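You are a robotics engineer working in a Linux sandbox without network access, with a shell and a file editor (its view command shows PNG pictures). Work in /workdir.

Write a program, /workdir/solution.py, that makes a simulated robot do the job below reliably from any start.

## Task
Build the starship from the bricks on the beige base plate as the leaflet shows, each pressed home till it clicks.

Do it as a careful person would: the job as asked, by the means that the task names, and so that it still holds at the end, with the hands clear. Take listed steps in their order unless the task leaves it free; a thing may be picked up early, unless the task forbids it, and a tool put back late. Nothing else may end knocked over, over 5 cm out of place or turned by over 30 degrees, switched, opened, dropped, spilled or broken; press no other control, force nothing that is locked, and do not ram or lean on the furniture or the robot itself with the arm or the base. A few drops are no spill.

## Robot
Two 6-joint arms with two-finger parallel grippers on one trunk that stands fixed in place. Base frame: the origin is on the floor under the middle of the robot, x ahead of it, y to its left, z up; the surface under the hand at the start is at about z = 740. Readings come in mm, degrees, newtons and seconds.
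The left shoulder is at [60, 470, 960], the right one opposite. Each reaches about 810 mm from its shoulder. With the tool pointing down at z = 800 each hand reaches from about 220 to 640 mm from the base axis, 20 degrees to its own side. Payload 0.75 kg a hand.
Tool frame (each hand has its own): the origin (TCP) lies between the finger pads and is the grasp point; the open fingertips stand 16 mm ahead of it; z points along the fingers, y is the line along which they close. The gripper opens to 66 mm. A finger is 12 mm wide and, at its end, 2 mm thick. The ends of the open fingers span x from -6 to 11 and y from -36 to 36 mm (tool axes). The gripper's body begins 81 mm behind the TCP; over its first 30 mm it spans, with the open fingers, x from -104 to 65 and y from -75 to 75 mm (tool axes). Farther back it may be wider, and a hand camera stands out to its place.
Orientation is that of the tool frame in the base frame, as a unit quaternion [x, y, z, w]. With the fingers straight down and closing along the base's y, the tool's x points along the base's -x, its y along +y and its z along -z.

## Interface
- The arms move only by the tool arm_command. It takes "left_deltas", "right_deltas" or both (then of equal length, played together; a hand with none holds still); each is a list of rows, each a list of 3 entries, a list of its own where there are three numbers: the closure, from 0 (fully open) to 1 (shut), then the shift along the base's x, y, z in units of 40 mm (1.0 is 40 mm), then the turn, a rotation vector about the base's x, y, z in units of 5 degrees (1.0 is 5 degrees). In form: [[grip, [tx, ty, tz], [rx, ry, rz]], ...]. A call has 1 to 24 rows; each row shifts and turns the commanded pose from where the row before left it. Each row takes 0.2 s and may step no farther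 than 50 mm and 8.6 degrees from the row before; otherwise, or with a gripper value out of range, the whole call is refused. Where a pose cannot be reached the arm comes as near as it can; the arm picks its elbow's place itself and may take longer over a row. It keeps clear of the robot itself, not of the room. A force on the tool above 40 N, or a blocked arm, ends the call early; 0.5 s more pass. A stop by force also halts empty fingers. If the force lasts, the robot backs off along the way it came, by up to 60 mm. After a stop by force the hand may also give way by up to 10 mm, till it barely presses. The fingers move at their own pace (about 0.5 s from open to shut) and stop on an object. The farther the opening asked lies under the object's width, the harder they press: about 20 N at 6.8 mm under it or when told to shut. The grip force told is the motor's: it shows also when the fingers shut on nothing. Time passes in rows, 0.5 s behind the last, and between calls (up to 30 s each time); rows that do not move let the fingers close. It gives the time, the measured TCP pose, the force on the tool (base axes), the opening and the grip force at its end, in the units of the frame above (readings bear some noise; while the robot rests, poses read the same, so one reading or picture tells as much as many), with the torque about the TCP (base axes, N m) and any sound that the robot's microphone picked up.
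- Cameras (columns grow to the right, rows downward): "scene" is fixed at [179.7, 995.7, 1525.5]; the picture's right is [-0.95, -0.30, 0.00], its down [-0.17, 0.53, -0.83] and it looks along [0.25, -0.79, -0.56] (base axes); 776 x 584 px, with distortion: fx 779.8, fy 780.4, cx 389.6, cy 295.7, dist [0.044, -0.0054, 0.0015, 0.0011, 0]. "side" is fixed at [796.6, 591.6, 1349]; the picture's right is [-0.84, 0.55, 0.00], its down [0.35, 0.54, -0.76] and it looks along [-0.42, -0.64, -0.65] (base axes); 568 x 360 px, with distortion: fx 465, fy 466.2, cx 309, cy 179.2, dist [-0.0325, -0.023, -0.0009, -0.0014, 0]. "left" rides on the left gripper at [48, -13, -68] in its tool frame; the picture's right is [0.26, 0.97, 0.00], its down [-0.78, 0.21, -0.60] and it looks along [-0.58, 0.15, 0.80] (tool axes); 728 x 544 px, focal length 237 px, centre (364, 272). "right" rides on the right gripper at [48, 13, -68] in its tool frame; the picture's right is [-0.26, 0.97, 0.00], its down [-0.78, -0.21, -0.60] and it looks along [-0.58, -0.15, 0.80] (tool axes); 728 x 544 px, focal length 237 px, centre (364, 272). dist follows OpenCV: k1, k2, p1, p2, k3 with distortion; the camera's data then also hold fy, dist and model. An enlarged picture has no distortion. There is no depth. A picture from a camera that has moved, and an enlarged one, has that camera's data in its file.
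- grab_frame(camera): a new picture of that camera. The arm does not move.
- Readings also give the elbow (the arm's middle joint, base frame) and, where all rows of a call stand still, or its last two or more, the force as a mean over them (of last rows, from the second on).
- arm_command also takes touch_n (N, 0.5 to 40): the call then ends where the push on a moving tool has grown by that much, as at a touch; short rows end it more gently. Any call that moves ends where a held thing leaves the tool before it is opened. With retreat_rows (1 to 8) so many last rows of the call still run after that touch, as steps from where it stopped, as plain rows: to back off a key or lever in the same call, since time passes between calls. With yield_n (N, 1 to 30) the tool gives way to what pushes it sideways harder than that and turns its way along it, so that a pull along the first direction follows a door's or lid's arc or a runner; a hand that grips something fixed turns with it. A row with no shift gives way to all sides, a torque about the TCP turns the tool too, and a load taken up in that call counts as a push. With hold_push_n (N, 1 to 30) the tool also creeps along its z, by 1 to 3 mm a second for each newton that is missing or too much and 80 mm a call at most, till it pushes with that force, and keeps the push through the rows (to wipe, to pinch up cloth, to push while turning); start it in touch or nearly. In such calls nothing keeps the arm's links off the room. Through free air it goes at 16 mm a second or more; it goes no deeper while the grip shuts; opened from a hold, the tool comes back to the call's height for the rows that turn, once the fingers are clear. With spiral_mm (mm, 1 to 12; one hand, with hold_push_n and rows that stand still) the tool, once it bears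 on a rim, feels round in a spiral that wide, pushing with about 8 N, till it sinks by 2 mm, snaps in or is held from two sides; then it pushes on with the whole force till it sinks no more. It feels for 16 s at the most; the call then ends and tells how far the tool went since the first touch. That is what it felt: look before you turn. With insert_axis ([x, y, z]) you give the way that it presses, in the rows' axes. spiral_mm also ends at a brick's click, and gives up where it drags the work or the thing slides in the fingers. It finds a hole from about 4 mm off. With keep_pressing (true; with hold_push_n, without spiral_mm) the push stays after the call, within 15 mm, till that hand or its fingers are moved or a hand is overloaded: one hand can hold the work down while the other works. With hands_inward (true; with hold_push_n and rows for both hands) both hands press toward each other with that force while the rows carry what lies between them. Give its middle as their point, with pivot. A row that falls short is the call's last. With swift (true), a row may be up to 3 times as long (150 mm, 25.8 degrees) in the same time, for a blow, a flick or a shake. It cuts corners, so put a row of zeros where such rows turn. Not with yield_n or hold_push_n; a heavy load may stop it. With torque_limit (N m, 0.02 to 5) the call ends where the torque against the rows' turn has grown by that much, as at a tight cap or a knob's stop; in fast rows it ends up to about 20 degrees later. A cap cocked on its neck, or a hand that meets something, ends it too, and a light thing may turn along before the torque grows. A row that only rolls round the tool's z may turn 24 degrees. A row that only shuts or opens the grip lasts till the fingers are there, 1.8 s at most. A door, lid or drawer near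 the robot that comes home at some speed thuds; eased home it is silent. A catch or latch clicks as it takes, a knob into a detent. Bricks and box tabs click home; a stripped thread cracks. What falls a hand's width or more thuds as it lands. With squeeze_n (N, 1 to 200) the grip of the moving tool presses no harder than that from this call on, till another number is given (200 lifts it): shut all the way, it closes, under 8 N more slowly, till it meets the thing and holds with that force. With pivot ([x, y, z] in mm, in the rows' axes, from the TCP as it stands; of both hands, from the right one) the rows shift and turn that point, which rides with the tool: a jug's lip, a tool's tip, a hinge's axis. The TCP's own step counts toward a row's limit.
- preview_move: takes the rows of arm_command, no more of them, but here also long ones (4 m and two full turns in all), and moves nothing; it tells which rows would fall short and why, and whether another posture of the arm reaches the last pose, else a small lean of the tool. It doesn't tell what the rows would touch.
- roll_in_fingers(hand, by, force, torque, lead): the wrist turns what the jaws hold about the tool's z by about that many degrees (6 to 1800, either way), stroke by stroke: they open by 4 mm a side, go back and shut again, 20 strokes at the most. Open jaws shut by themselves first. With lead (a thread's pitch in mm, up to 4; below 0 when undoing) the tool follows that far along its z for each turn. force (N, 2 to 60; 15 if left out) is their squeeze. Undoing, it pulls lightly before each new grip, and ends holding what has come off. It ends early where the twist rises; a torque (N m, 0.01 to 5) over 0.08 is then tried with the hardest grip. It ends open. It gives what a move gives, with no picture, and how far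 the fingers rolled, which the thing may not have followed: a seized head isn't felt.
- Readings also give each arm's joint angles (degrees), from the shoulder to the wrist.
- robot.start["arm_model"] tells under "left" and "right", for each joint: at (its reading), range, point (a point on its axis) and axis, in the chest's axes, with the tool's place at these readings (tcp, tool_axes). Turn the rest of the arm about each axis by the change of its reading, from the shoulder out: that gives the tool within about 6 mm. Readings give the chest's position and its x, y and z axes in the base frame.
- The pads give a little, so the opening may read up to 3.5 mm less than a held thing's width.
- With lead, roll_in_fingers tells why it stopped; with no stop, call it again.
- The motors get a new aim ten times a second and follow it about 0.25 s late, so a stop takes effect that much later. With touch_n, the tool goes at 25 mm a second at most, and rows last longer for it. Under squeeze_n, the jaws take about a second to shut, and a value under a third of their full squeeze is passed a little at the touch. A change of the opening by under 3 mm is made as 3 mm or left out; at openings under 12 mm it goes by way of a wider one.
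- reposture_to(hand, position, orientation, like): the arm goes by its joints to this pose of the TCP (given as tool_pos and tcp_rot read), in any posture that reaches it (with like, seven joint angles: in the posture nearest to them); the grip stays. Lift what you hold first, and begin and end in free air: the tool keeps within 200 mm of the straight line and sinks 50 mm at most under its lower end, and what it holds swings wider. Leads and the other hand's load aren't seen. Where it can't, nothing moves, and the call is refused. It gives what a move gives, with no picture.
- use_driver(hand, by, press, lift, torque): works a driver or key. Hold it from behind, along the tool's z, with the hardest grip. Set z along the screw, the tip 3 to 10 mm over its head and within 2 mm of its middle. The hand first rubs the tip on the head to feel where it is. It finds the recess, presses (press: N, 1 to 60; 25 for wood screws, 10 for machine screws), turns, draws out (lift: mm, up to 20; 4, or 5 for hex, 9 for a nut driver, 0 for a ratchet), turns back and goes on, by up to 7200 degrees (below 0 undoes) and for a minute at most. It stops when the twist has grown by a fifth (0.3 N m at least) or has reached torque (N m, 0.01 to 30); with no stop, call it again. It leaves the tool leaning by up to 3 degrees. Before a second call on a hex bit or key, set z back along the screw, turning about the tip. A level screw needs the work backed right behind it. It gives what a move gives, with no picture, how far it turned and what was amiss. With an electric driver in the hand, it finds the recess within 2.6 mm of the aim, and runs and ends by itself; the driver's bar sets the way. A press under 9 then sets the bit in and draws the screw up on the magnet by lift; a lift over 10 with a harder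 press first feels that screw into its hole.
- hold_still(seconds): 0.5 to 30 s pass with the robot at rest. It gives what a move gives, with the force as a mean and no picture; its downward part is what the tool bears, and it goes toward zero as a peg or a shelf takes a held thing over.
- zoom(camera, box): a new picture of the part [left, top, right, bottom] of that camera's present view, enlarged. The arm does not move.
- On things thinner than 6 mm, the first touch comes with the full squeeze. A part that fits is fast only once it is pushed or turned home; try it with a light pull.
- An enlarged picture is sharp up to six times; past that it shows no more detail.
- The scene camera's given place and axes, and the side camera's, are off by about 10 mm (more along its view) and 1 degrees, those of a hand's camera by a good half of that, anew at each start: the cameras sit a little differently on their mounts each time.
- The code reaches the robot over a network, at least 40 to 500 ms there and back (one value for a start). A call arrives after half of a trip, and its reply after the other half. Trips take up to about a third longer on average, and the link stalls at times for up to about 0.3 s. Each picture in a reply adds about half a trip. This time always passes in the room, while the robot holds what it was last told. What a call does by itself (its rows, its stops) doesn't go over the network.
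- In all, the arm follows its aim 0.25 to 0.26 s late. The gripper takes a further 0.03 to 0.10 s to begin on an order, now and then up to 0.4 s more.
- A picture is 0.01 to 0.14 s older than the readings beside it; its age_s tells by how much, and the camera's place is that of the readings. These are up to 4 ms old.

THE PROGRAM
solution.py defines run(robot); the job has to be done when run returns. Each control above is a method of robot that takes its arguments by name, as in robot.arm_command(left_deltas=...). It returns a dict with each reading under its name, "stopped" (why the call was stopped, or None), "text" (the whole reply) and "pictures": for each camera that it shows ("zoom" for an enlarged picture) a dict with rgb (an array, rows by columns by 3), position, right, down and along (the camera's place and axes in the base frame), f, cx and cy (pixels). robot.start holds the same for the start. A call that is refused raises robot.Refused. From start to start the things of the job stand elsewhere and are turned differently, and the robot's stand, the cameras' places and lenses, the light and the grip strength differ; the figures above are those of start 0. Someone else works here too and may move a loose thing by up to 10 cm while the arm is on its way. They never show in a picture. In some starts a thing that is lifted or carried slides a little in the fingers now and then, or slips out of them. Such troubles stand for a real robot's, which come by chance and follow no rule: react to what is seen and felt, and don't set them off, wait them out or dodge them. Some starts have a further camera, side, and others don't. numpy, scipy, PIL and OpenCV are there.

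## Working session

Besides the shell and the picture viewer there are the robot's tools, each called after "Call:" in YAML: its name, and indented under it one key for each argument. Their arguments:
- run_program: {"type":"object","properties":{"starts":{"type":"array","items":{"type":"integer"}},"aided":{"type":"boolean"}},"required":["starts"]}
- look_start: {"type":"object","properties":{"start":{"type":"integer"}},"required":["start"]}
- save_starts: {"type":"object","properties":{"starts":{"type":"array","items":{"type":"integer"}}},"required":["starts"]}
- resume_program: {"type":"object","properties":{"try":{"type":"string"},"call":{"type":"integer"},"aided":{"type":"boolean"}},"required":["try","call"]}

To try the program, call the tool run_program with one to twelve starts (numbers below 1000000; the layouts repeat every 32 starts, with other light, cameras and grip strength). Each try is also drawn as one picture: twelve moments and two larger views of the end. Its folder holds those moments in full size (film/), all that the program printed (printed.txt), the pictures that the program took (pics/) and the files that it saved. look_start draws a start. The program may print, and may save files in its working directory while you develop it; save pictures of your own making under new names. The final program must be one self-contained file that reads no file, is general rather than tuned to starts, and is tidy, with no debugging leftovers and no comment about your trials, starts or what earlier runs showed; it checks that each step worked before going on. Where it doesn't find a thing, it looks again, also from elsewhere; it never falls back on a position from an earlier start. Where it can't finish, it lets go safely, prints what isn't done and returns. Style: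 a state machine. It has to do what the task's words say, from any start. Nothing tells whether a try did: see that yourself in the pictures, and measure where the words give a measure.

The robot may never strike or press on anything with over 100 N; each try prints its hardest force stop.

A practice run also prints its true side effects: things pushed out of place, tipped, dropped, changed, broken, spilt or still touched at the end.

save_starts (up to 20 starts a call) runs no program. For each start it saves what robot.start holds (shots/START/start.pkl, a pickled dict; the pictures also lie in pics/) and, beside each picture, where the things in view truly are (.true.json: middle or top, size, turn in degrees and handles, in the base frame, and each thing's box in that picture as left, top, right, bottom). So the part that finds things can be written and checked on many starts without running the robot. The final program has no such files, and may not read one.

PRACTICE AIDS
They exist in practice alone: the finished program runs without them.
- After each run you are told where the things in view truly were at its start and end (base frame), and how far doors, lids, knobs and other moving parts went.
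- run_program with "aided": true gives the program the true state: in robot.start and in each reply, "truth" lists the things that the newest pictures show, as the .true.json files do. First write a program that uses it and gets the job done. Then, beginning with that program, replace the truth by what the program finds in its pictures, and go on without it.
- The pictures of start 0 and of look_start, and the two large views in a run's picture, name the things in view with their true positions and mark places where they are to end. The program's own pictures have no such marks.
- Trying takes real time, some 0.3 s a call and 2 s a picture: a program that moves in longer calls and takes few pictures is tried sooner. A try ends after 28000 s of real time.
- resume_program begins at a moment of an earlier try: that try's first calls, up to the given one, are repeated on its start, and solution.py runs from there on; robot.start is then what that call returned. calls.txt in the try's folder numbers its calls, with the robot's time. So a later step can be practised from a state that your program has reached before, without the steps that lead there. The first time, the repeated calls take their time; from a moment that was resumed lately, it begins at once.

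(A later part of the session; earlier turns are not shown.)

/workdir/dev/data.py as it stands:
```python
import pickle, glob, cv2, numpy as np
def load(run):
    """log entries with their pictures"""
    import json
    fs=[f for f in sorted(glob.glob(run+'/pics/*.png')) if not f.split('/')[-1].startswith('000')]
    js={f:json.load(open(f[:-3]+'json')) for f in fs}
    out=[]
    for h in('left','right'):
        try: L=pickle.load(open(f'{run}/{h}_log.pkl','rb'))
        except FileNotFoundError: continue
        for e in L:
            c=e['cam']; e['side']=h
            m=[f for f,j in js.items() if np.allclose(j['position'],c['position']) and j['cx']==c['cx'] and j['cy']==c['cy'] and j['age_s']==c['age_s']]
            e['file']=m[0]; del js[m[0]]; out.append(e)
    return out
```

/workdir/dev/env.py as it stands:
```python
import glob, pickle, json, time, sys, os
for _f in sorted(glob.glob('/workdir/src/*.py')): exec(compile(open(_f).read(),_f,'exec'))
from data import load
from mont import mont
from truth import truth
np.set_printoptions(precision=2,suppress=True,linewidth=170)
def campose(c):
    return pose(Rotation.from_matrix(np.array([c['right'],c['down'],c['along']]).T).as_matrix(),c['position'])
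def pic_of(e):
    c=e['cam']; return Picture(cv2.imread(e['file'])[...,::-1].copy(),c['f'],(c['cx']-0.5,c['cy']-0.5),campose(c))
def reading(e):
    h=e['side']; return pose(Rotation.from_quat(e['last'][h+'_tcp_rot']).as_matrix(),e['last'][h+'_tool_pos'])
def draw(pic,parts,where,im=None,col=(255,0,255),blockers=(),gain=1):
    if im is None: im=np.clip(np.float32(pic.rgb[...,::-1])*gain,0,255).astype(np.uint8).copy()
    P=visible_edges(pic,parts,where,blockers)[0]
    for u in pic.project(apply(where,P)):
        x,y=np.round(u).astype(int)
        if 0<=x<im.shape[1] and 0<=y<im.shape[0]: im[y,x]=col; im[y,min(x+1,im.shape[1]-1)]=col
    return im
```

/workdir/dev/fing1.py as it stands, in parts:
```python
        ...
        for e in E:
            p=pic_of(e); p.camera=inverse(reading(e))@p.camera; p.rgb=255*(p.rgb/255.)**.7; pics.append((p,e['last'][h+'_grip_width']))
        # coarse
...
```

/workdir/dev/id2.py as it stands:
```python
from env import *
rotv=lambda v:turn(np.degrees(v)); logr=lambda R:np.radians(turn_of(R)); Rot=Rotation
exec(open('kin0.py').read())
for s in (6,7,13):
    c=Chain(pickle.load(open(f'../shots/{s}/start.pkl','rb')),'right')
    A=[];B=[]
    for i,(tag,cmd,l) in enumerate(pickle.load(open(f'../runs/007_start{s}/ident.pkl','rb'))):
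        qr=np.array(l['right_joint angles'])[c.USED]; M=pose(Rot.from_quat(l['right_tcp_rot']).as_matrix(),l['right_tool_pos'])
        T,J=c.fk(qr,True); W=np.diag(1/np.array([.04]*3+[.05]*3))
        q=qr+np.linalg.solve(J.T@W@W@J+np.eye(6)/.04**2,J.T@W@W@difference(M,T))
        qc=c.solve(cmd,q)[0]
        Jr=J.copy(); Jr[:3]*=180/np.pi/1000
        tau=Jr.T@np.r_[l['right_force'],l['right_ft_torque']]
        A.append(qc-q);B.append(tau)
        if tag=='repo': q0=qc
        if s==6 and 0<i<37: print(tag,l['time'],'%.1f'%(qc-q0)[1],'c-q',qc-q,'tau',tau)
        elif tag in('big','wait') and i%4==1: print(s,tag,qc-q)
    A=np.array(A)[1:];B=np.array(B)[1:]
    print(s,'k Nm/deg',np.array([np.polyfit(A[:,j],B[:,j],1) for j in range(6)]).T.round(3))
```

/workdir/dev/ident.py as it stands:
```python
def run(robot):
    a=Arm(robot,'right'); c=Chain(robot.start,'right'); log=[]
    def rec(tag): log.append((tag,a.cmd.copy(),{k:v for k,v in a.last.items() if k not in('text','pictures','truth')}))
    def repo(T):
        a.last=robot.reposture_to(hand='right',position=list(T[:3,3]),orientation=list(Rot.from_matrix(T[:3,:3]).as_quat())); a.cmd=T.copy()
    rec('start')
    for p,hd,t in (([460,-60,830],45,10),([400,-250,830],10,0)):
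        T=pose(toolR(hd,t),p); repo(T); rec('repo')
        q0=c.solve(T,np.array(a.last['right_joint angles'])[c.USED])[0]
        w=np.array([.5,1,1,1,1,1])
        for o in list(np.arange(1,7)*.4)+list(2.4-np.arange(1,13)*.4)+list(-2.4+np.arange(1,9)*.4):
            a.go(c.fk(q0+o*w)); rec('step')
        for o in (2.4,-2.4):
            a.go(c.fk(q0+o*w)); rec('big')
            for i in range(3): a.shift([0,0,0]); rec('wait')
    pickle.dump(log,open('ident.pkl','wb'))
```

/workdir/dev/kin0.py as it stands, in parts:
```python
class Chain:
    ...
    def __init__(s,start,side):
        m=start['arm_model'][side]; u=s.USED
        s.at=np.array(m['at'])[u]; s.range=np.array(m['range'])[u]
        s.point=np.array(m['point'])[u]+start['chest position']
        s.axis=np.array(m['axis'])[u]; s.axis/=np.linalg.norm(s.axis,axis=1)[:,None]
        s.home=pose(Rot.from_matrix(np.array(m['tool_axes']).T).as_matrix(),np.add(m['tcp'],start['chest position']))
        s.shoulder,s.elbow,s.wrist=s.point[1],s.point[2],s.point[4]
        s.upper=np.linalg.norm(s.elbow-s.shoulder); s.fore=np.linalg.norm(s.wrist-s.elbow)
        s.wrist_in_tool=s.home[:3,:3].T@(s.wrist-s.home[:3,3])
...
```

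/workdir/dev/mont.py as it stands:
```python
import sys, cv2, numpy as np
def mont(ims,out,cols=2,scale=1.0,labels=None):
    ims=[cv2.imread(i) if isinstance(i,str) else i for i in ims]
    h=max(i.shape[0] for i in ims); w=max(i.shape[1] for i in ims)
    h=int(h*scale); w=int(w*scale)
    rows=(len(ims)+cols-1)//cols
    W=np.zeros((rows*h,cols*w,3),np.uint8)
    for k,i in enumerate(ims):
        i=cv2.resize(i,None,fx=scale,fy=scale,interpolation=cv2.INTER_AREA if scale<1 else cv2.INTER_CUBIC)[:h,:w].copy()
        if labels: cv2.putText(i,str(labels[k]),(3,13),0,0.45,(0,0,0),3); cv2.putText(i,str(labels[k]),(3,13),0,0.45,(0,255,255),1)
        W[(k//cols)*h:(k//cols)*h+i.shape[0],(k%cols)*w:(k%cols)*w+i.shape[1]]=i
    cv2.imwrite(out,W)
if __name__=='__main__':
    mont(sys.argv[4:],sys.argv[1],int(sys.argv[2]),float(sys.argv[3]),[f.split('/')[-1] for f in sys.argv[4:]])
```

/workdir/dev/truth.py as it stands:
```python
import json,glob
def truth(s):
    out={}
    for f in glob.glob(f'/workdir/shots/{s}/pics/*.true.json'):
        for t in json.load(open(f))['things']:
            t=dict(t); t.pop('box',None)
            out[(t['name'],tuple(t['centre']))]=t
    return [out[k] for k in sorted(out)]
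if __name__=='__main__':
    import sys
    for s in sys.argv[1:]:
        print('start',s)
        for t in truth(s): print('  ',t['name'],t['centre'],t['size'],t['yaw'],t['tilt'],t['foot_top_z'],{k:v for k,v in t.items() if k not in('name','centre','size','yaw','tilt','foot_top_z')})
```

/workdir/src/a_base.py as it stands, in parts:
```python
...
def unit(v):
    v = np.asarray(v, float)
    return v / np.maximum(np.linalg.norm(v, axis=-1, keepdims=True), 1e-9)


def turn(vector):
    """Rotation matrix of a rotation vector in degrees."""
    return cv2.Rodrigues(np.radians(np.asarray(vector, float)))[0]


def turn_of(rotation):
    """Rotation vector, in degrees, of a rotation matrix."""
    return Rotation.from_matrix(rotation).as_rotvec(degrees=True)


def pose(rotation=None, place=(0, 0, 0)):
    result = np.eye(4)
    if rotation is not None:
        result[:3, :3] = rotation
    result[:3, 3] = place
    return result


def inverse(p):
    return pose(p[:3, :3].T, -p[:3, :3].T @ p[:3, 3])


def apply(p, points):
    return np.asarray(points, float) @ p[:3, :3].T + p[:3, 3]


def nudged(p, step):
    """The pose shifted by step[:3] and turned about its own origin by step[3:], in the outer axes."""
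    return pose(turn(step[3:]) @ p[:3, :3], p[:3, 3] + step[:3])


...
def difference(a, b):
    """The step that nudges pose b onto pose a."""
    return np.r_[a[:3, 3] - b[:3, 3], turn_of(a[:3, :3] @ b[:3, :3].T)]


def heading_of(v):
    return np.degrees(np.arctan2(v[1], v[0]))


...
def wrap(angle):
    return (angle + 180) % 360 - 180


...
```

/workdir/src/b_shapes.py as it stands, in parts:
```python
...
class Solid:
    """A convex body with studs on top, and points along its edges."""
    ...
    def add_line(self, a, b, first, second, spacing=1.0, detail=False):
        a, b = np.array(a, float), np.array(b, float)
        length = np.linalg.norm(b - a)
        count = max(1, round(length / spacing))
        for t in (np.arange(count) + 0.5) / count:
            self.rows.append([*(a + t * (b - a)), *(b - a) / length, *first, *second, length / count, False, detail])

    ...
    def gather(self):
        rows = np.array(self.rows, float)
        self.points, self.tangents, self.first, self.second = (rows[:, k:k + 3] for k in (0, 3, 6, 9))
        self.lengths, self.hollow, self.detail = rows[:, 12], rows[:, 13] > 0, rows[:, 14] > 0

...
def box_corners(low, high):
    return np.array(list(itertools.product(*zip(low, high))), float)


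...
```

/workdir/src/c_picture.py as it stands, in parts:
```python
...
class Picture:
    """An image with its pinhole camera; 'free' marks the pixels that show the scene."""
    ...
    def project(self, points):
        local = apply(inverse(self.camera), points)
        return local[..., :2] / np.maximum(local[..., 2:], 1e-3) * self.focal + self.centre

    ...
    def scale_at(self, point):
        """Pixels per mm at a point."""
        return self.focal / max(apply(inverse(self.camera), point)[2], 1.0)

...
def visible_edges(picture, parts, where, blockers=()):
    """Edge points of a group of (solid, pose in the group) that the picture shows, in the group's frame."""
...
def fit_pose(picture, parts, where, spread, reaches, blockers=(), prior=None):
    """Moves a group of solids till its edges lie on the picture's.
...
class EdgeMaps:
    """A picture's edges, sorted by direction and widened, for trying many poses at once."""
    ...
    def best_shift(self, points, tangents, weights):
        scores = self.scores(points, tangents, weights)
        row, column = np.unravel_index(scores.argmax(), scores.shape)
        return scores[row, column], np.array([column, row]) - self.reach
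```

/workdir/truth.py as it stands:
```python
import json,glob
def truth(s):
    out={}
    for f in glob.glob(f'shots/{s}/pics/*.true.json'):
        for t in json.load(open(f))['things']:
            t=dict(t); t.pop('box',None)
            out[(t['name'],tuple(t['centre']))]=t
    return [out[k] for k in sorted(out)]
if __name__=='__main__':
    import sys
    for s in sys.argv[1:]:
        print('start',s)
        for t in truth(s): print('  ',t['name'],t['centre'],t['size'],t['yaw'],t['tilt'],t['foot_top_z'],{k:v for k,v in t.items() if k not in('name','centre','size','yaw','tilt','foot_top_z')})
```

```bash
cd /workdir/dev && python3 id2.py | head -50
```

```text
repo 1.5 0.0 c-q [ 0.03 -0.25 -1.12 -0.1  -0.2  -0.22] tau [-0.09  0.44  1.86  0.04  1.43  0.05]
step 2.3 0.4 c-q [ 0.18 -0.5  -0.63  0.05  0.03  0.18] tau [-0.32  0.45  2.03 -0.14  1.42 -0.01]
step 3.1 0.8 c-q [ 0.02 -0.23 -0.34  0.25  0.4  -0.09] tau [ 0.31 -1.18 -0.91  0.03 -0.27 -0.05]
step 3.8 1.2 c-q [ 0.12 -0.38 -0.21  0.25  0.05  0.28] tau [ 0.29 -0.58  0.18  0.07  0.28  0.01]
step 4.6 1.6 c-q [ 0.1  -0.17 -0.56  0.13  0.39  0.28] tau [ 0.23 -0.48  0.16  0.04  0.25 -0.01]
step 5.6 2.0 c-q [-0.02 -0.35 -0.17  0.24  0.26 -0.02] tau [ 0.44 -1.01 -0.49  0.12 -0.08 -0.01]
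step 6.3 2.4 c-q [ 0.11 -0.44  0.04  0.26  0.15 -0.02] tau [-0.12 -0.98 -0.76 -0.08 -0.31 -0.02]
step 7.1 2.0 c-q [-0.1  -0.87 -0.36 -0.06 -0.13 -0.02] tau [ 0.26 -0.6  -0.4   0.18 -0.02  0.04]
step 7.9 1.6 c-q [-0.19 -1.29 -0.73  0.06 -0.29 -0.08] tau [0.34 0.7  0.95 0.17 0.55 0.05]
step 8.6 1.2 c-q [-0.16 -1.65 -0.84  0.   -0.19 -0.43] tau [ 0.01  0.55  0.02  0.07 -0.13  0.04]
step 9.4 0.8 c-q [-0.01 -2.04 -1.2  -0.28  0.   -0.02] tau [-0.81  1.46  0.83 -0.26  0.17 -0.01]
step 10.2 0.4 c-q [-0.03 -2.3  -0.91 -0.45 -0.34  0.17] tau [0.1  1.73 0.76 0.08 0.03 0.05]
step 11.1 -0.0 c-q [-0.1  -2.09 -0.84 -0.23  0.03 -0.22] tau [ 0.41  1.57  0.65  0.17 -0.13  0.02]
step 11.9 -0.4 c-q [-0.21 -2.15 -1.03 -0.03 -0.2  -0.19] tau [0.06 1.57 0.71 0.08 0.03 0.02]
step 12.7 -0.8 c-q [ 0.1  -2.26 -0.77 -0.33 -0.2   0.3 ] tau [-0.04  1.41  0.62  0.08 -0.08  0.05]
step 13.4 -1.2 c-q [ 0.08 -2.39 -0.69 -0.26 -0.46  0.4 ] tau [ 0.17  1.8   0.78  0.03  0.   -0.01]
step 14.2 -1.6 c-q [-0.05 -2.22 -0.88 -0.26 -0.1  -0.01] tau [0.25 1.6  0.88 0.11 0.08 0.01]
step 14.9 -2.0 c-q [-0.09 -2.39 -0.64 -0.16 -0.59  0.08] tau [-0.07  1.09  0.28  0.06 -0.16  0.05]
step 15.7 -2.4 c-q [-0.09 -2.26 -0.94 -0.25 -0.21 -0.2 ] tau [-0.37  1.94  0.9  -0.02  0.03  0.06]
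step 16.5 -2.0 c-q [ 0.12 -1.84 -0.49  0.14  0.04  0.21] tau [ 0.36  0.34 -0.64  0.07 -0.7   0.  ]
step 17.4 -1.6 c-q [ 0.06 -1.43 -0.37  0.23  0.42 -0.09] tau [ 0.02 -0.27 -1.75 -0.09 -1.44 -0.06]
step 18.1 -1.2 c-q [ 0.19 -0.98 -0.16  0.15  0.1   0.27] tau [ 0.47 -0.66 -0.89  0.03 -0.55 -0.06]
step 19.0 -0.8 c-q [ 0.08 -0.61 -0.58  0.14  0.19 -0.03] tau [-0.48  0.04  0.62 -0.18  0.41 -0.01]
step 19.8 -0.4 c-q [ 0.11 -0.22 -0.43  0.11  0.43  0.37] tau [ 0.24 -1.01 -0.72  0.03 -0.2  -0.01]
step 20.5 -0.0 c-q [ 0.06 -0.44 -0.15  0.35  0.1  -0.  ] tau [-0.4  -1.8  -1.27 -0.19 -0.41 -0.02]
step 21.3 0.4 c-q [ 0.14 -0.38 -0.2   0.06  0.1   0.07] tau [ 0.09 -1.08 -1.01 -0.06 -0.42 -0.07]
step 22.0 0.8 c-q [ 0.07 -0.32 -0.35  0.21  0.49  0.16] tau [ 0.39 -1.28 -0.73  0.03 -0.15 -0.04]
big 22.8 2.4 c-q [ 0.1  -0.44  0.11  0.23  0.16  0.36] tau [-0.46 -1.04 -0.71 -0.19 -0.25 -0.02]
wait 23.6 2.4 c-q [ 0.11 -0.45  0.04  0.15  0.17  0.38] tau [-0.1  -0.85 -0.71 -0.06 -0.29 -0.  ]
wait 24.3 2.4 c-q [ 0.12 -0.48  0.03  0.16  0.18  0.38] tau [-0.02 -0.73 -0.58 -0.08 -0.26 -0.08]
wait 25.1 2.4 c-q [ 0.12 -0.48  0.    0.16  0.18  0.38] tau [-0.06 -0.8  -0.57 -0.07 -0.22 -0.04]
big 26.3 -2.4 c-q [-0.1  -2.27 -0.81  0.02 -0.57 -0.32] tau [-0.48  1.23  0.49 -0.05  0.01  0.05]
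wait 27.0 -2.4 c-q [-0.09 -2.16 -0.78  0.06 -0.59 -0.3 ] tau [-0.34  1.74  1.09  0.    0.3   0.06]
wait 27.8 -2.4 c-q [-0.09 -2.13 -0.76  0.06 -0.59 -0.3 ] tau [-0.01  2.15  1.14  0.06  0.16  0.02]
wait 28.6 -2.4 c-q [-0.1  -2.18 -0.65  0.06 -0.52 -0.31] tau [-0.45  1.74  0.65 -0.04 -0.07  0.02]
repo 30.2 0.0 c-q [-0.04 -1.62 -0.11 -0.01  0.24  0.38] tau [ 0.17  0.4  -1.59  0.02 -1.05 -0.02]
6 wait [-0.03 -0.26 -0.16  0.31  0.54  0.07]
6 wait [ 0.01 -1.66 -0.65 -0.4  -0.32  0.25]
6 k Nm/deg [[-0.05 -1.23 -1.77 -0.12 -0.48 -0.05]
 [ 0.   -1.11 -0.79  0.   -0.1   0.01]]
7 wait [ 0.2  -0.2  -1.28  0.23  0.74  0.31]
7 wait [-0.18 -1.98 -1.44  0.07  0.39 -0.29]
7 wait [ 0.22 -0.05 -0.67 -0.11  0.52  0.43]
7 wait [-0.07 -1.47 -1.08 -0.24  0.1   0.1 ]
7 k Nm/deg [[-0.1  -0.93 -1.01 -0.21  0.16 -0.06]
 [ 0.01 -0.64 -0.74  0.01 -0.15  0.01]]
13 wait [ 0.11 -0.48  0.05  0.22  0.1   0.07]
13 wait [-0.03 -2.16 -0.93 -0.24 -0.21 -0.06]
13 wait [ 0.07 -0.11  0.01  0.39  0.2   0.02]
13 wait [ 0.01 -1.4  -1.1  -0.26 -0.07 -0.14]
```

```bash
cd /workdir/dev && cat > /tmp/v.py <<'E'
import sys; sys.path.insert(0,'/workdir/dev')
from env import *
ims=[]
for s in (0,17):
    L=load(f'/workdir/runs/006_start{s}')
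    ims+=[e['file'] for e in L if e['tag']=='survey' and e['side']=='right']
    ims+=[e['file'] for e in L if e['tag']=='finger' and e['side']=='right'][1:3]
mont(ims,'/tmp/a.png',3,0.75)
E
python3 /tmp/v.py
```

```text
(no output)
```

View /tmp/a.png

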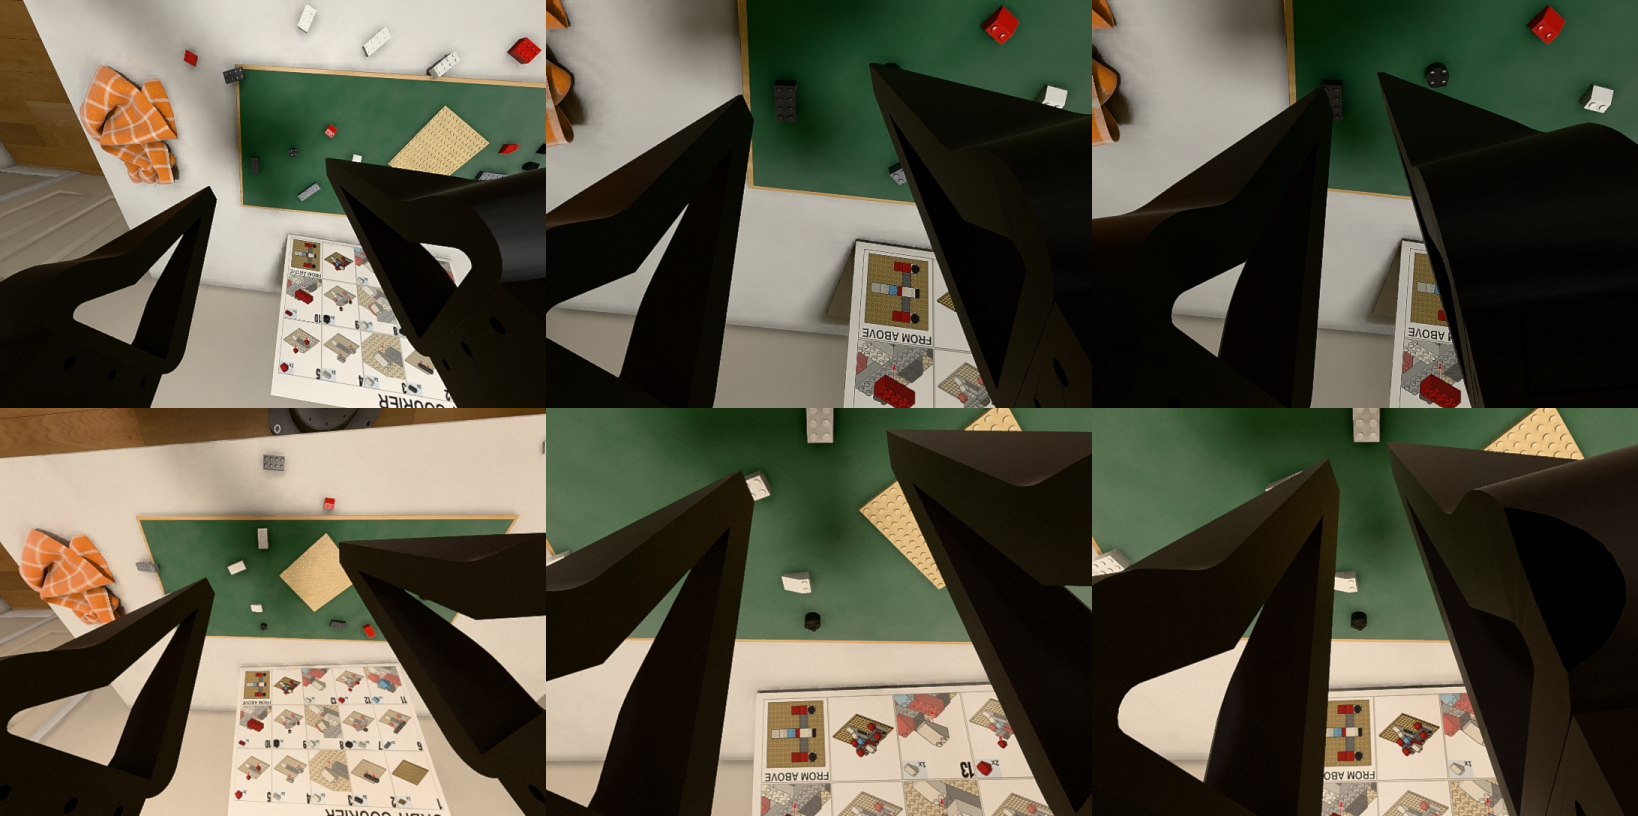

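```bash
cd /workdir && cat runs/006_start0/pics/006_zoom.json; echo; cat runs/006_start0/pics/000_left.json; echo; python3 - <<'E'
import sys; sys.path.insert(0,'/workdir/dev')
from env import *
for s in (0,1,2,3):
    st=pickle.load(open(f'/workdir/shots/{s}/start.pkl','rb'))
    for h in('left','right'):
        c=st['pictures'][h]; M=pose(Rotation.from_quat(st[h+'_tcp_rot']).as_matrix(),st[h+'_tool_pos'])
        m=inverse(M)@campose(c); print(s,h,m[:3,3],turn_of(m[:3,:3]),c['f'],c['cx'],c['cy'],c['rgb'].shape,[k for k in c])
g=[]
for s in range(32):
    T=[t for t in truth(s) if 'base' not in t['name']]
    P=np.array([t['centre'][:2] for t in T]); R=np.array([np.hypot(*t['size'][:2])/2 for t in T])
    D=np.linalg.norm(P[:,None]-P,axis=2)+1e3*np.eye(len(P)); g.append((D.min(),(D-R[:,None]-R).min()))
print(np.array(g).T.round())
E
```

```text
{"position": [377.6, 173.3, 1090.7], "right": [0.0852, 0.9958, 0.033], "down": [0.8727, -0.0905, 0.4799], "along": [0.4808, -0.0122, -0.8768], "f": 713.0, "cx": 1094.0, "cy": 817.5, "age_s": 0.099}
{"position": [305.9, 208.3, 1068.4], "right": [-0.2539, 0.9672, 0.0128], "down": [0.7832, 0.1978, 0.5894], "along": [0.5675, 0.1597, -0.8078], "f": 237.2, "cx": 364.0, "cy": 272.0, "age_s": 0.114}
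0 left [ 48.48 -12.92 -66.96] [-31.16 -23.98  72.44] 237.2 364.0 272.0 (544, 728, 3) ['position', 'right', 'down', 'along', 'f', 'cx', 'cy', 'age_s', 'rgb']
0 right [ 49.03  12.68 -67.37] [-25.67 -33.39 100.83] 237.2 364.0 272.0 (544, 728, 3) ['position', 'right', 'down', 'along', 'f', 'cx', 'cy', 'age_s', 'rgb']
1 left [ 46.19 -12.54 -66.82] [-31.22 -23.91  72.39] 237.2 364.0 272.0 (544, 728, 3) ['position', 'right', 'down', 'along', 'f', 'cx', 'cy', 'age_s', 'rgb']
1 right [ 46.13  13.2  -67.48] [-25.68 -33.37 100.9 ] 237.2 364.0 272.0 (544, 728, 3) ['position', 'right', 'down', 'along', 'f', 'cx', 'cy', 'age_s', 'rgb']
2 left [ 47.92 -11.92 -67.05] [-31.2  -23.83  72.38] 237.2 364.0 272.0 (544, 728, 3) ['position', 'right', 'down', 'along', 'f', 'cx', 'cy', 'age_s', 'rgb']
2 right [ 47.75  14.04 -67.32] [-25.65 -33.27 100.84] 237.2 364.0 272.0 (544, 728, 3) ['position', 'right', 'down', 'along', 'f', 'cx', 'cy', 'age_s', 'rgb']
3 left [ 47.6  -11.64 -67.39] [-31.13 -23.98  72.36] 237.2 364.0 272.0 (544, 728, 3) ['position', 'right', 'down', 'along', 'f', 'cx', 'cy', 'age_s', 'rgb']
3 right [ 47.92  13.42 -67.39] [-25.66 -33.29 100.79] 237.2 364.0 272.0 (544, 728, 3) ['position', 'right', 'down', 'along', 'f', 'cx', 'cy', 'age_s', 'rgb']
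[[31. 36. 35. 42. 31. 45. 44. 34. 43. 39. 38. 39. 35. 46. 33. 34. 45. 48. 30. 39. 39. 43. 33. 54. 42. 40. 33. 56. 50. 49. 47. 42.]
 [ 9. 13.  3.  9.  8.  9.  7. -3. 14. 10. 15.  7.  8. 16. 10. 11. 14. 15. -5.  3. 14. 20.  7. 18.  8.  3. 11. 13. 18. 16. 10. 20.]]
```

```bash
cd /workdir && cat > src/d_arm.py <<'E'

# ---------------------------------------------------------------------------
# The arms
# ---------------------------------------------------------------------------

FULL_OPENING = 66.0
TIP = 16.0                  # the fingers end this far ahead of the TCP
TIP_X = (-2.17, 7.82)       # and span this part of the tool's x
MAX_STRETCH = 594.0         # from shoulder to wrist
TRAVEL_Z = 850.0


def finger_corners(opening, side, length=38.0):
    """The wedge at the end of one finger, in the tool frame: four corners at the tip, then four farther back."""
    return np.array([(x, side * (opening / 2 + y), TIP - back)
                     for back in (0.0, length)
                     for x in (TIP_X[0] - 0.358 * back, TIP_X[1] + 0.195 * back)
                     for y in (0.099 * back, 1.61 + 0.45 * back)])


def finger_outline(opening, side):
    """A finger with those of its edges that the hand camera sees."""
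    corners = finger_corners(opening, side)
    finger = Solid(corners)
    finger.rows = []
    for a, b, part in ((0, 2, 1.0), (2, 3, 1.0), (0, 4, 1.0), (3, 7, 1.0), (2, 6, 0.6)):
        finger.add_line(corners[a], corners[a] + part * (corners[b] - corners[a]), X, X)
    finger.gather()
    return finger


class Chain:
    """The kinematics of one arm."""
    MOVING = [0, 1, 3, 4, 5, 6]

    def __init__(self, start, side):
        model, chest = start["arm_model"][side], pose(np.transpose(start["chest axes"]), start["chest position"])
        self.rest, self.range = (np.array(model[key])[self.MOVING] for key in ("at", "range"))
        self.points = apply(chest, model["point"])[self.MOVING]
        self.axes = unit(np.array(model["axis"])[self.MOVING] @ chest[:3, :3].T)
        self.home = chest @ pose(Rotation.from_matrix(np.transpose(model["tool_axes"])).as_matrix(), model["tcp"])
        self.shoulder = self.points[1]
        self.wrist = apply(inverse(self.home), self.points[4])

    def forward(self, joints):
        """The tool's pose, and its step (mm, degrees) for a degree of each joint."""
        moved, axes, points = np.eye(4), [], []
        for axis, point, angle in zip(self.axes, self.points, joints - self.rest):
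            axes.append(moved[:3, :3] @ axis)
            points.append(apply(moved, point))
            rotation = turn(axis * angle)
            moved = moved @ pose(rotation, point - rotation @ point)
        tool = moved @ self.home
        return tool, np.c_[np.radians(np.cross(axes, tool[:3, 3] - points)), axes].T

    def tool(self, joints):
        return self.forward(joints)[0]

    def solve(self, target, seed=None):
        """Joint angles for a pose of the tool."""
        joints = self.first_guess(target) if seed is None else np.array(seed, float)
        for _ in range(30):
            tool, rates = self.forward(joints)
            error = difference(target, tool)
            if np.abs(error).max() < 1e-3:
                break
            step = np.linalg.solve(rates.T @ rates + 1e-4 * np.eye(6), rates.T @ error)
            joints += step * min(1.0, 15 / np.abs(step).max())
        return joints

    def first_guess(self, target):
        joints = self.rest.copy()
        swing = wrap(self.bearing(apply(target, self.wrist)) - self.bearing(self.points[4]))
        roll = wrap(heading_of(target[:3, 1]) - heading_of(self.home[:3, 1]) - swing)
        joints[0] += swing * self.axes[0, 2]
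        joints[5] = wrap(joints[5] + roll * self.axes[5, 2])
        return joints

    def bearing(self, point):
        return heading_of(point[:2] - self.shoulder[:2])

    def stretch(self, tool):
        return np.linalg.norm(apply(tool, self.wrist) - self.shoulder)


class Slack:
    """How far each joint trails its aim: a sag, and a band of friction to either side of it."""

    def __init__(self):
        self.state = np.array([[0, -1.1, -0.6, 0, 0, 0], [0.1, 0.8, 0.35, 0.2, 0.25, 0.2]]).T
        self.spread = np.array([np.diag([s * s, 0.1 * s * s]) for s in self.state[:, 1]])

    def lead(self, directions):
        return self.state[:, 0] + self.state[:, 1] * directions

    def learn(self, moved, trail):
        for k in np.flatnonzero(np.abs(moved) > 0.15):
            row = np.array([1.0, np.sign(moved[k])])
            self.spread[k, 0, 0] += (0.02 * self.state[k, 1]) ** 2 * np.abs(moved[1:5]).sum()
            gain = self.spread[k] @ row / (row @ self.spread[k] @ row + 0.15 ** 2)
            self.state[k] += gain * np.clip(trail[k] - row @ self.state[k], -0.8, 0.8)
            self.spread[k] -= np.outer(gain, row @ self.spread[k])


def camera_pose(data):
    axes = np.transpose([data["right"], data["down"], data["along"]])
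    return pose(Rotation.from_matrix(axes).as_matrix(), data["position"])


class Arm:
    """One arm with its hand and camera. Poses are true ones: the readings, corrected by the calibration."""

    def __init__(self, robot, side):
        self.robot, self.side = robot, side
        self.sign = 1 if side == "left" else -1
        self.chain, self.slack = Chain(robot.start, side), Slack()
        self.offsets, self.grip = np.zeros(6), 0.0
        self.note(robot.start)
        self.aim = self.joints.copy()
        lens = robot.start["pictures"][side]
        self.told_mount = inverse(self.chain.tool(self.joints)) @ camera_pose(lens)
        self.mount = self.told_mount.copy()
        self.lens = Picture(lens["rgb"], lens["f"], (lens["cx"], lens["cy"]), None)

    def note(self, reply):
        """Takes over the readings of a reply."""
        self.reply = reply
        joints = np.array(self.reading("joint angles"))[Chain.MOVING]
        tool, rates = self.chain.forward(joints)
        told = pose(Rotation.from_quat(self.reading("tcp_rot")).as_matrix(), self.reading("tool_pos"))
        self.joints = joints + np.linalg.solve(rates.T @ rates + np.eye(6), rates.T @ difference(told, tool))
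        self.opening = self.reading("grip_width")

    def reading(self, name):
        return self.reply[f"{self.side}_{name}"]

    @property
    def tool(self):
        return self.chain.tool(self.joints + self.offsets)

    def joints_for(self, target, seed=None):
        return self.chain.solve(target, None if seed is None else seed + self.offsets) - self.offsets

    def set_opening(self, opening):
        self.grip = float(np.clip(1 - opening / FULL_OPENING, 0, 1))

    def send(self, steps, **options):
        """Plays steps (mm, degrees) as rows. Tells whether all of them ran."""
        rows = [[self.grip, (step[:3] / 40).tolist(), (step[3:] / 5).tolist()] for step in np.array(steps, float)]
        for first in range(0, len(rows), 24):
            self.note(self.robot.arm_command(**{f"{self.side}_deltas": rows[first:first + 24]}, **options))
            if self.reply["stopped"]:
                self.aim = self.joints + self.slack.lead(0)
                return False
        return True

    def play(self, aims, pause=0, **options):
        """Leads the joints' aims through these angles, one row each."""
        before = self.joints
        tools = [self.chain.tool(aim) for aim in (self.aim, *aims)]
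        steps = []
        for a, b in zip(tools, tools[1:]):
            step = difference(b, a)
            count = int(max(np.linalg.norm(step[:3]) / 48, np.linalg.norm(step[3:]) / 8.4)) + 1
            steps += [step / count] * count
        self.aim = aims[-1]
        done = self.send(steps + [np.zeros(6)] * pause, **options)
        if done and not options:
            self.slack.learn(self.joints - before, self.aim - self.joints)
        return done

    def glide(self, target, stride=25.0, pause=1, **options):
        """Goes straight to the target, with each joint's aim leading by its slack."""
        start, joints, aims = self.tool, self.joints, []
        step = difference(target, start)
        count = int(max(np.linalg.norm(step[:3]) / stride, np.linalg.norm(step[3:]) / 6)) + 1
        lead = np.clip(self.aim - joints, self.slack.lead(-1), self.slack.lead(1))
        for k in range(1, count + 1):
            following = self.joints_for(nudged(start, step * k / count), joints)
            moving = np.abs(following - joints) > 0.06 / count
            lead = np.where(moving, self.slack.lead(np.sign(following - joints)), lead)
            joints = following
            aims.append(joints + lead)
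        return self.play(aims, pause, **options)

    def settle(self, target, tolerance=0.5, rounds=6):
        """Corrects the pose till the fingertips are within the tolerance."""
        for _ in range(rounds):
            if self.miss(target) < tolerance:
                break
            if not self.glide(target):
                return False
        return True

    def miss(self, target):
        tips = [[3, -10, TIP], [3, 10, TIP]]
        error = apply(target, tips) - apply(self.tool, tips)
        return np.linalg.norm(error * [1, 1, 0.4], axis=1).max()

    def swing(self, target):
        """Goes to the target by the joints, through free air."""
        joints = self.joints_for(target)
        self.aim = joints + self.slack.lead(np.sign(joints - self.joints))
        aim = self.chain.tool(self.aim)
        self.note(self.robot.reposture_to(
            hand=self.side, position=aim[:3, 3].tolist(), orientation=Rotation.from_matrix(aim[:3, :3]).as_quat().tolist(),
            like=np.insert(self.aim, 2, 0.0).tolist()))
        return not self.reply["stopped"]

    def move_fingers(self, opening, **options):
        self.set_opening(opening)
        return self.send([np.zeros(6)] * 2, **options)

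    def look(self, points):
        """An enlarged picture of the part of the hand camera's view that holds the points."""
        self.lens.camera = self.tool @ self.mount
        size = self.lens.size
        pixels = self.lens.project(points).clip(0, size)
        part = np.clip((np.ptp(pixels, axis=0) / size).max(), 1 / 6, 1)
        corner = np.clip((pixels.min(0) + pixels.max(0) - part * size) / 2, 0, size * (1 - part))
        return self.zoom([*corner, *(corner + part * size)])

    def zoom(self, box):
        data = self.robot.zoom(camera=self.side, box=[int(b) for b in box])["pictures"]["zoom"]
        self.joints = self.chain.solve(camera_pose(data) @ inverse(self.told_mount), self.joints)
        picture = Picture(data["rgb"], data["f"], (data["cx"] - 0.5, data["cy"] - 0.5), self.tool @ self.mount)
        picture.free[:] = 1
        return picture

    def fingers(self, margin=0.5):
        """The fingers, as things that block the view."""
        return [(Solid(finger_corners(self.opening, side, 55.0), spacing=99), self.tool, margin) for side in (-1, 1)]

    def calibrate_camera(self):
        """Finds the camera's true place on the hand from a picture of the fingers."""
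        self.move_fingers(48.0)
        picture = self.look(apply(self.tool, box_corners((-15, -42, -8), (25, 42, 30))))
        picture.camera, picture.rgb = self.told_mount, 255 * (np.float32(picture.rgb) / 255) ** 0.7
        return self.fit_fingers(picture)

    def fit_fingers(self, picture):
        parts = [(finger_outline(self.opening, side), np.eye(4)) for side in (-1, 1)]
        points, tangents, weights, _, _ = visible_edges(picture, parts, np.eye(4))
        near_tip = points[:, 2] > 0
        maps, guesses = EdgeMaps(picture, 5, 150), []
        middle, sight = np.array([3.0, 0, 10]), unit([3.0, 0, 10] - picture.eye)
        for depth in np.arange(-21, 22, 3.0):
            score, shift = maps.best_shift(points[near_tip] + depth * sight, tangents[near_tip], weights[near_tip])
            sideways = picture.camera[:3, :2] @ shift / picture.scale_at(middle + depth * sight)
            guesses.append((score, pose(None, depth * sight + sideways)))
        guesses.sort(key=lambda guess: -guess[0])
        fit = max((fit_pose(picture, parts, guess, [8] * 3 + [0.3] * 3, [2.5, 2, 1.5, 1, 0.7, 0.5, 0.4],
                            prior=np.eye(4)) for _, guess in guesses[:4]), key=lambda fit: fit.score)
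        self.mount = inverse(fit.pose) @ self.told_mount
        return fit
E
cat > /tmp/v.py <<'E'
import sys; sys.path.insert(0,'/workdir/dev')
from env import *
g,XX=pickle.load(open('/tmp/fing.pkl','rb'))
class A: pass
for s in [0,1,2,9,11,13,15,17,18,21,26,31]:
    L=load(f'/workdir/runs/006_start{s}')
    for h in('left','right'):
        out=[]
        for e in [e for e in L if e['tag']=='finger' and e['side']==h][:2]:
            p=pic_of(e); p.camera=inverse(reading(e))@p.camera; p.rgb=255*(np.float32(p.rgb)/255.)**.7
            a=A(); a.opening=e['last'][h+'_grip_width']; a.told_mount=p.camera; t=time.time()
            f=Arm.fit_fingers(a,p); out.append((difference(f.pose,nudged(np.eye(4),XX[s,h])),round(f.share,2)))
        print(s,h,*out[0],*out[1],round(time.time()-t,2))
E
python3 /tmp/v.py
```

```text
0 left [-0.08 -0.05 -0.1   0.02 -0.17 -0.02] 0.89 [-0.02  0.07  0.2  -0.12 -0.19 -0.07] 0.94 0.25
0 right [ 0.01 -0.05 -0.04 -0.09 -0.05 -0.08] 0.94 [-0.01 -0.03 -0.02 -0.07 -0.16 -0.06] 0.95 0.25
1 left [ 0.2   0.22 -0.15  0.53  0.01  0.4 ] 0.91 [-0.07  0.06 -0.24  0.44 -0.06  0.59] 0.88 0.25
1 right [ 0.01  0.07  0.17  0.04 -0.05  0.09] 0.92 [-0.09 -0.08  0.07  0.01 -0.08  0.02] 0.95 0.26
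2 left [ 0.03  0.08  0.02 -0.01 -0.06  0.05] 0.97 [-0.12 -0.08  0.09  0.06 -0.09 -0.06] 0.91 0.25
2 right [-0.13 -0.03 -0.14 -0.07 -0.03 -0.1 ] 0.97 [ 0.29 -0.01 -0.15 -0.13 -0.03 -0.1 ] 0.96 0.25
9 left [-0.02 -0.08  0.08 -0.21 -0.04 -0.17] 0.9 [-0.11  0.03  0.16 -0.18 -0.08 -0.13] 0.93 0.26
9 right [ 0.02 -0.05 -0.   -0.04 -0.07 -0.06] 0.93 [-0.02  0.   -0.04 -0.04 -0.13  0.01] 0.92 0.31
11 left [-0.04  0.06 -0.   -0.01 -0.08  0.01] 0.96 [ 0.1  -0.02 -0.2   0.02 -0.08  0.09] 0.94 0.25
11 right [-0.04  0.09  0.09  0.28  0.08  0.16] 0.92 [ 0.09  0.07 -0.13  0.3   0.15  0.21] 0.9 0.24
13 left [ 0.   -0.01  0.01 -0.07  0.22 -0.04] 0.91 [ 0.01  0.02  0.06 -0.08  0.12 -0.03] 0.93 0.25
13 right [ 0.05 -0.06  0.01 -0.05  0.35 -0.06] 0.86 [ 0.16  0.04 -0.15  0.04  0.42  0.03] 0.86 0.25
15 left [ 0.21  0.09  0.07  0.16 -0.16  0.2 ] 0.93 [-0.3   0.09  0.26  0.07 -0.21  0.24] 0.97 0.26
15 right [ 0.05 -0.04 -0.03  0.04 -0.06 -0.01] 0.89 [-0.12  0.03  0.21  0.11  0.05  0.06] 0.9 0.25
17 left [ 0.15  0.32 -0.08  0.38  0.12  0.37] 0.95 [ 0.02 -0.08 -0.23  0.42  0.1   0.38] 0.93 0.24
17 right [ 0.04  0.06  0.1   0.11 -0.12  0.08] 0.97 [-0.15  0.01  0.2   0.14 -0.21  0.2 ] 0.95 0.26
18 left [ 0.04  0.02  0.01 -0.   -0.   -0.01] 0.97 [-0.07  0.    0.05 -0.01 -0.07  0.  ] 0.94 0.24
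18 right [ 0.1  -0.1  -0.14  0.01  0.08 -0.07] 0.97 [-0.18  0.07  0.42 -0.05  0.16  0.03] 0.94 0.24
21 left [ 0.04  0.1  -0.15  0.19  0.    0.13] 0.88 [0.02 0.02 0.07 0.19 0.   0.21] 0.89 0.26
21 right [ 0.05 -0.03 -0.03  0.01 -0.06 -0.02] 0.91 [-0.02 -0.05 -0.05 -0.1  -0.11 -0.13] 0.89 0.26
26 left [-0.08 -0.14  0.04 -0.13 -0.07 -0.14] 0.94 [-0.06  0.1   0.29 -0.15 -0.15 -0.14] 0.89 0.25
26 right [ 0.08 -0.03 -0.03  0.12  0.16  0.05] 0.95 [-0.13  0.04  0.31  0.19  0.25  0.12] 0.92 0.27
31 left [ 0.05  0.02 -0.24  0.1  -0.06  0.03] 0.94 [-0.12  0.08  0.34  0.06 -0.25  0.12] 0.93 0.25
31 right [-0.14  0.02 -0.19  0.03 -0.02  0.24] 0.98 [ 0.01  0.03  0.11 -0.13 -0.05 -0.07] 0.95 0.27
```

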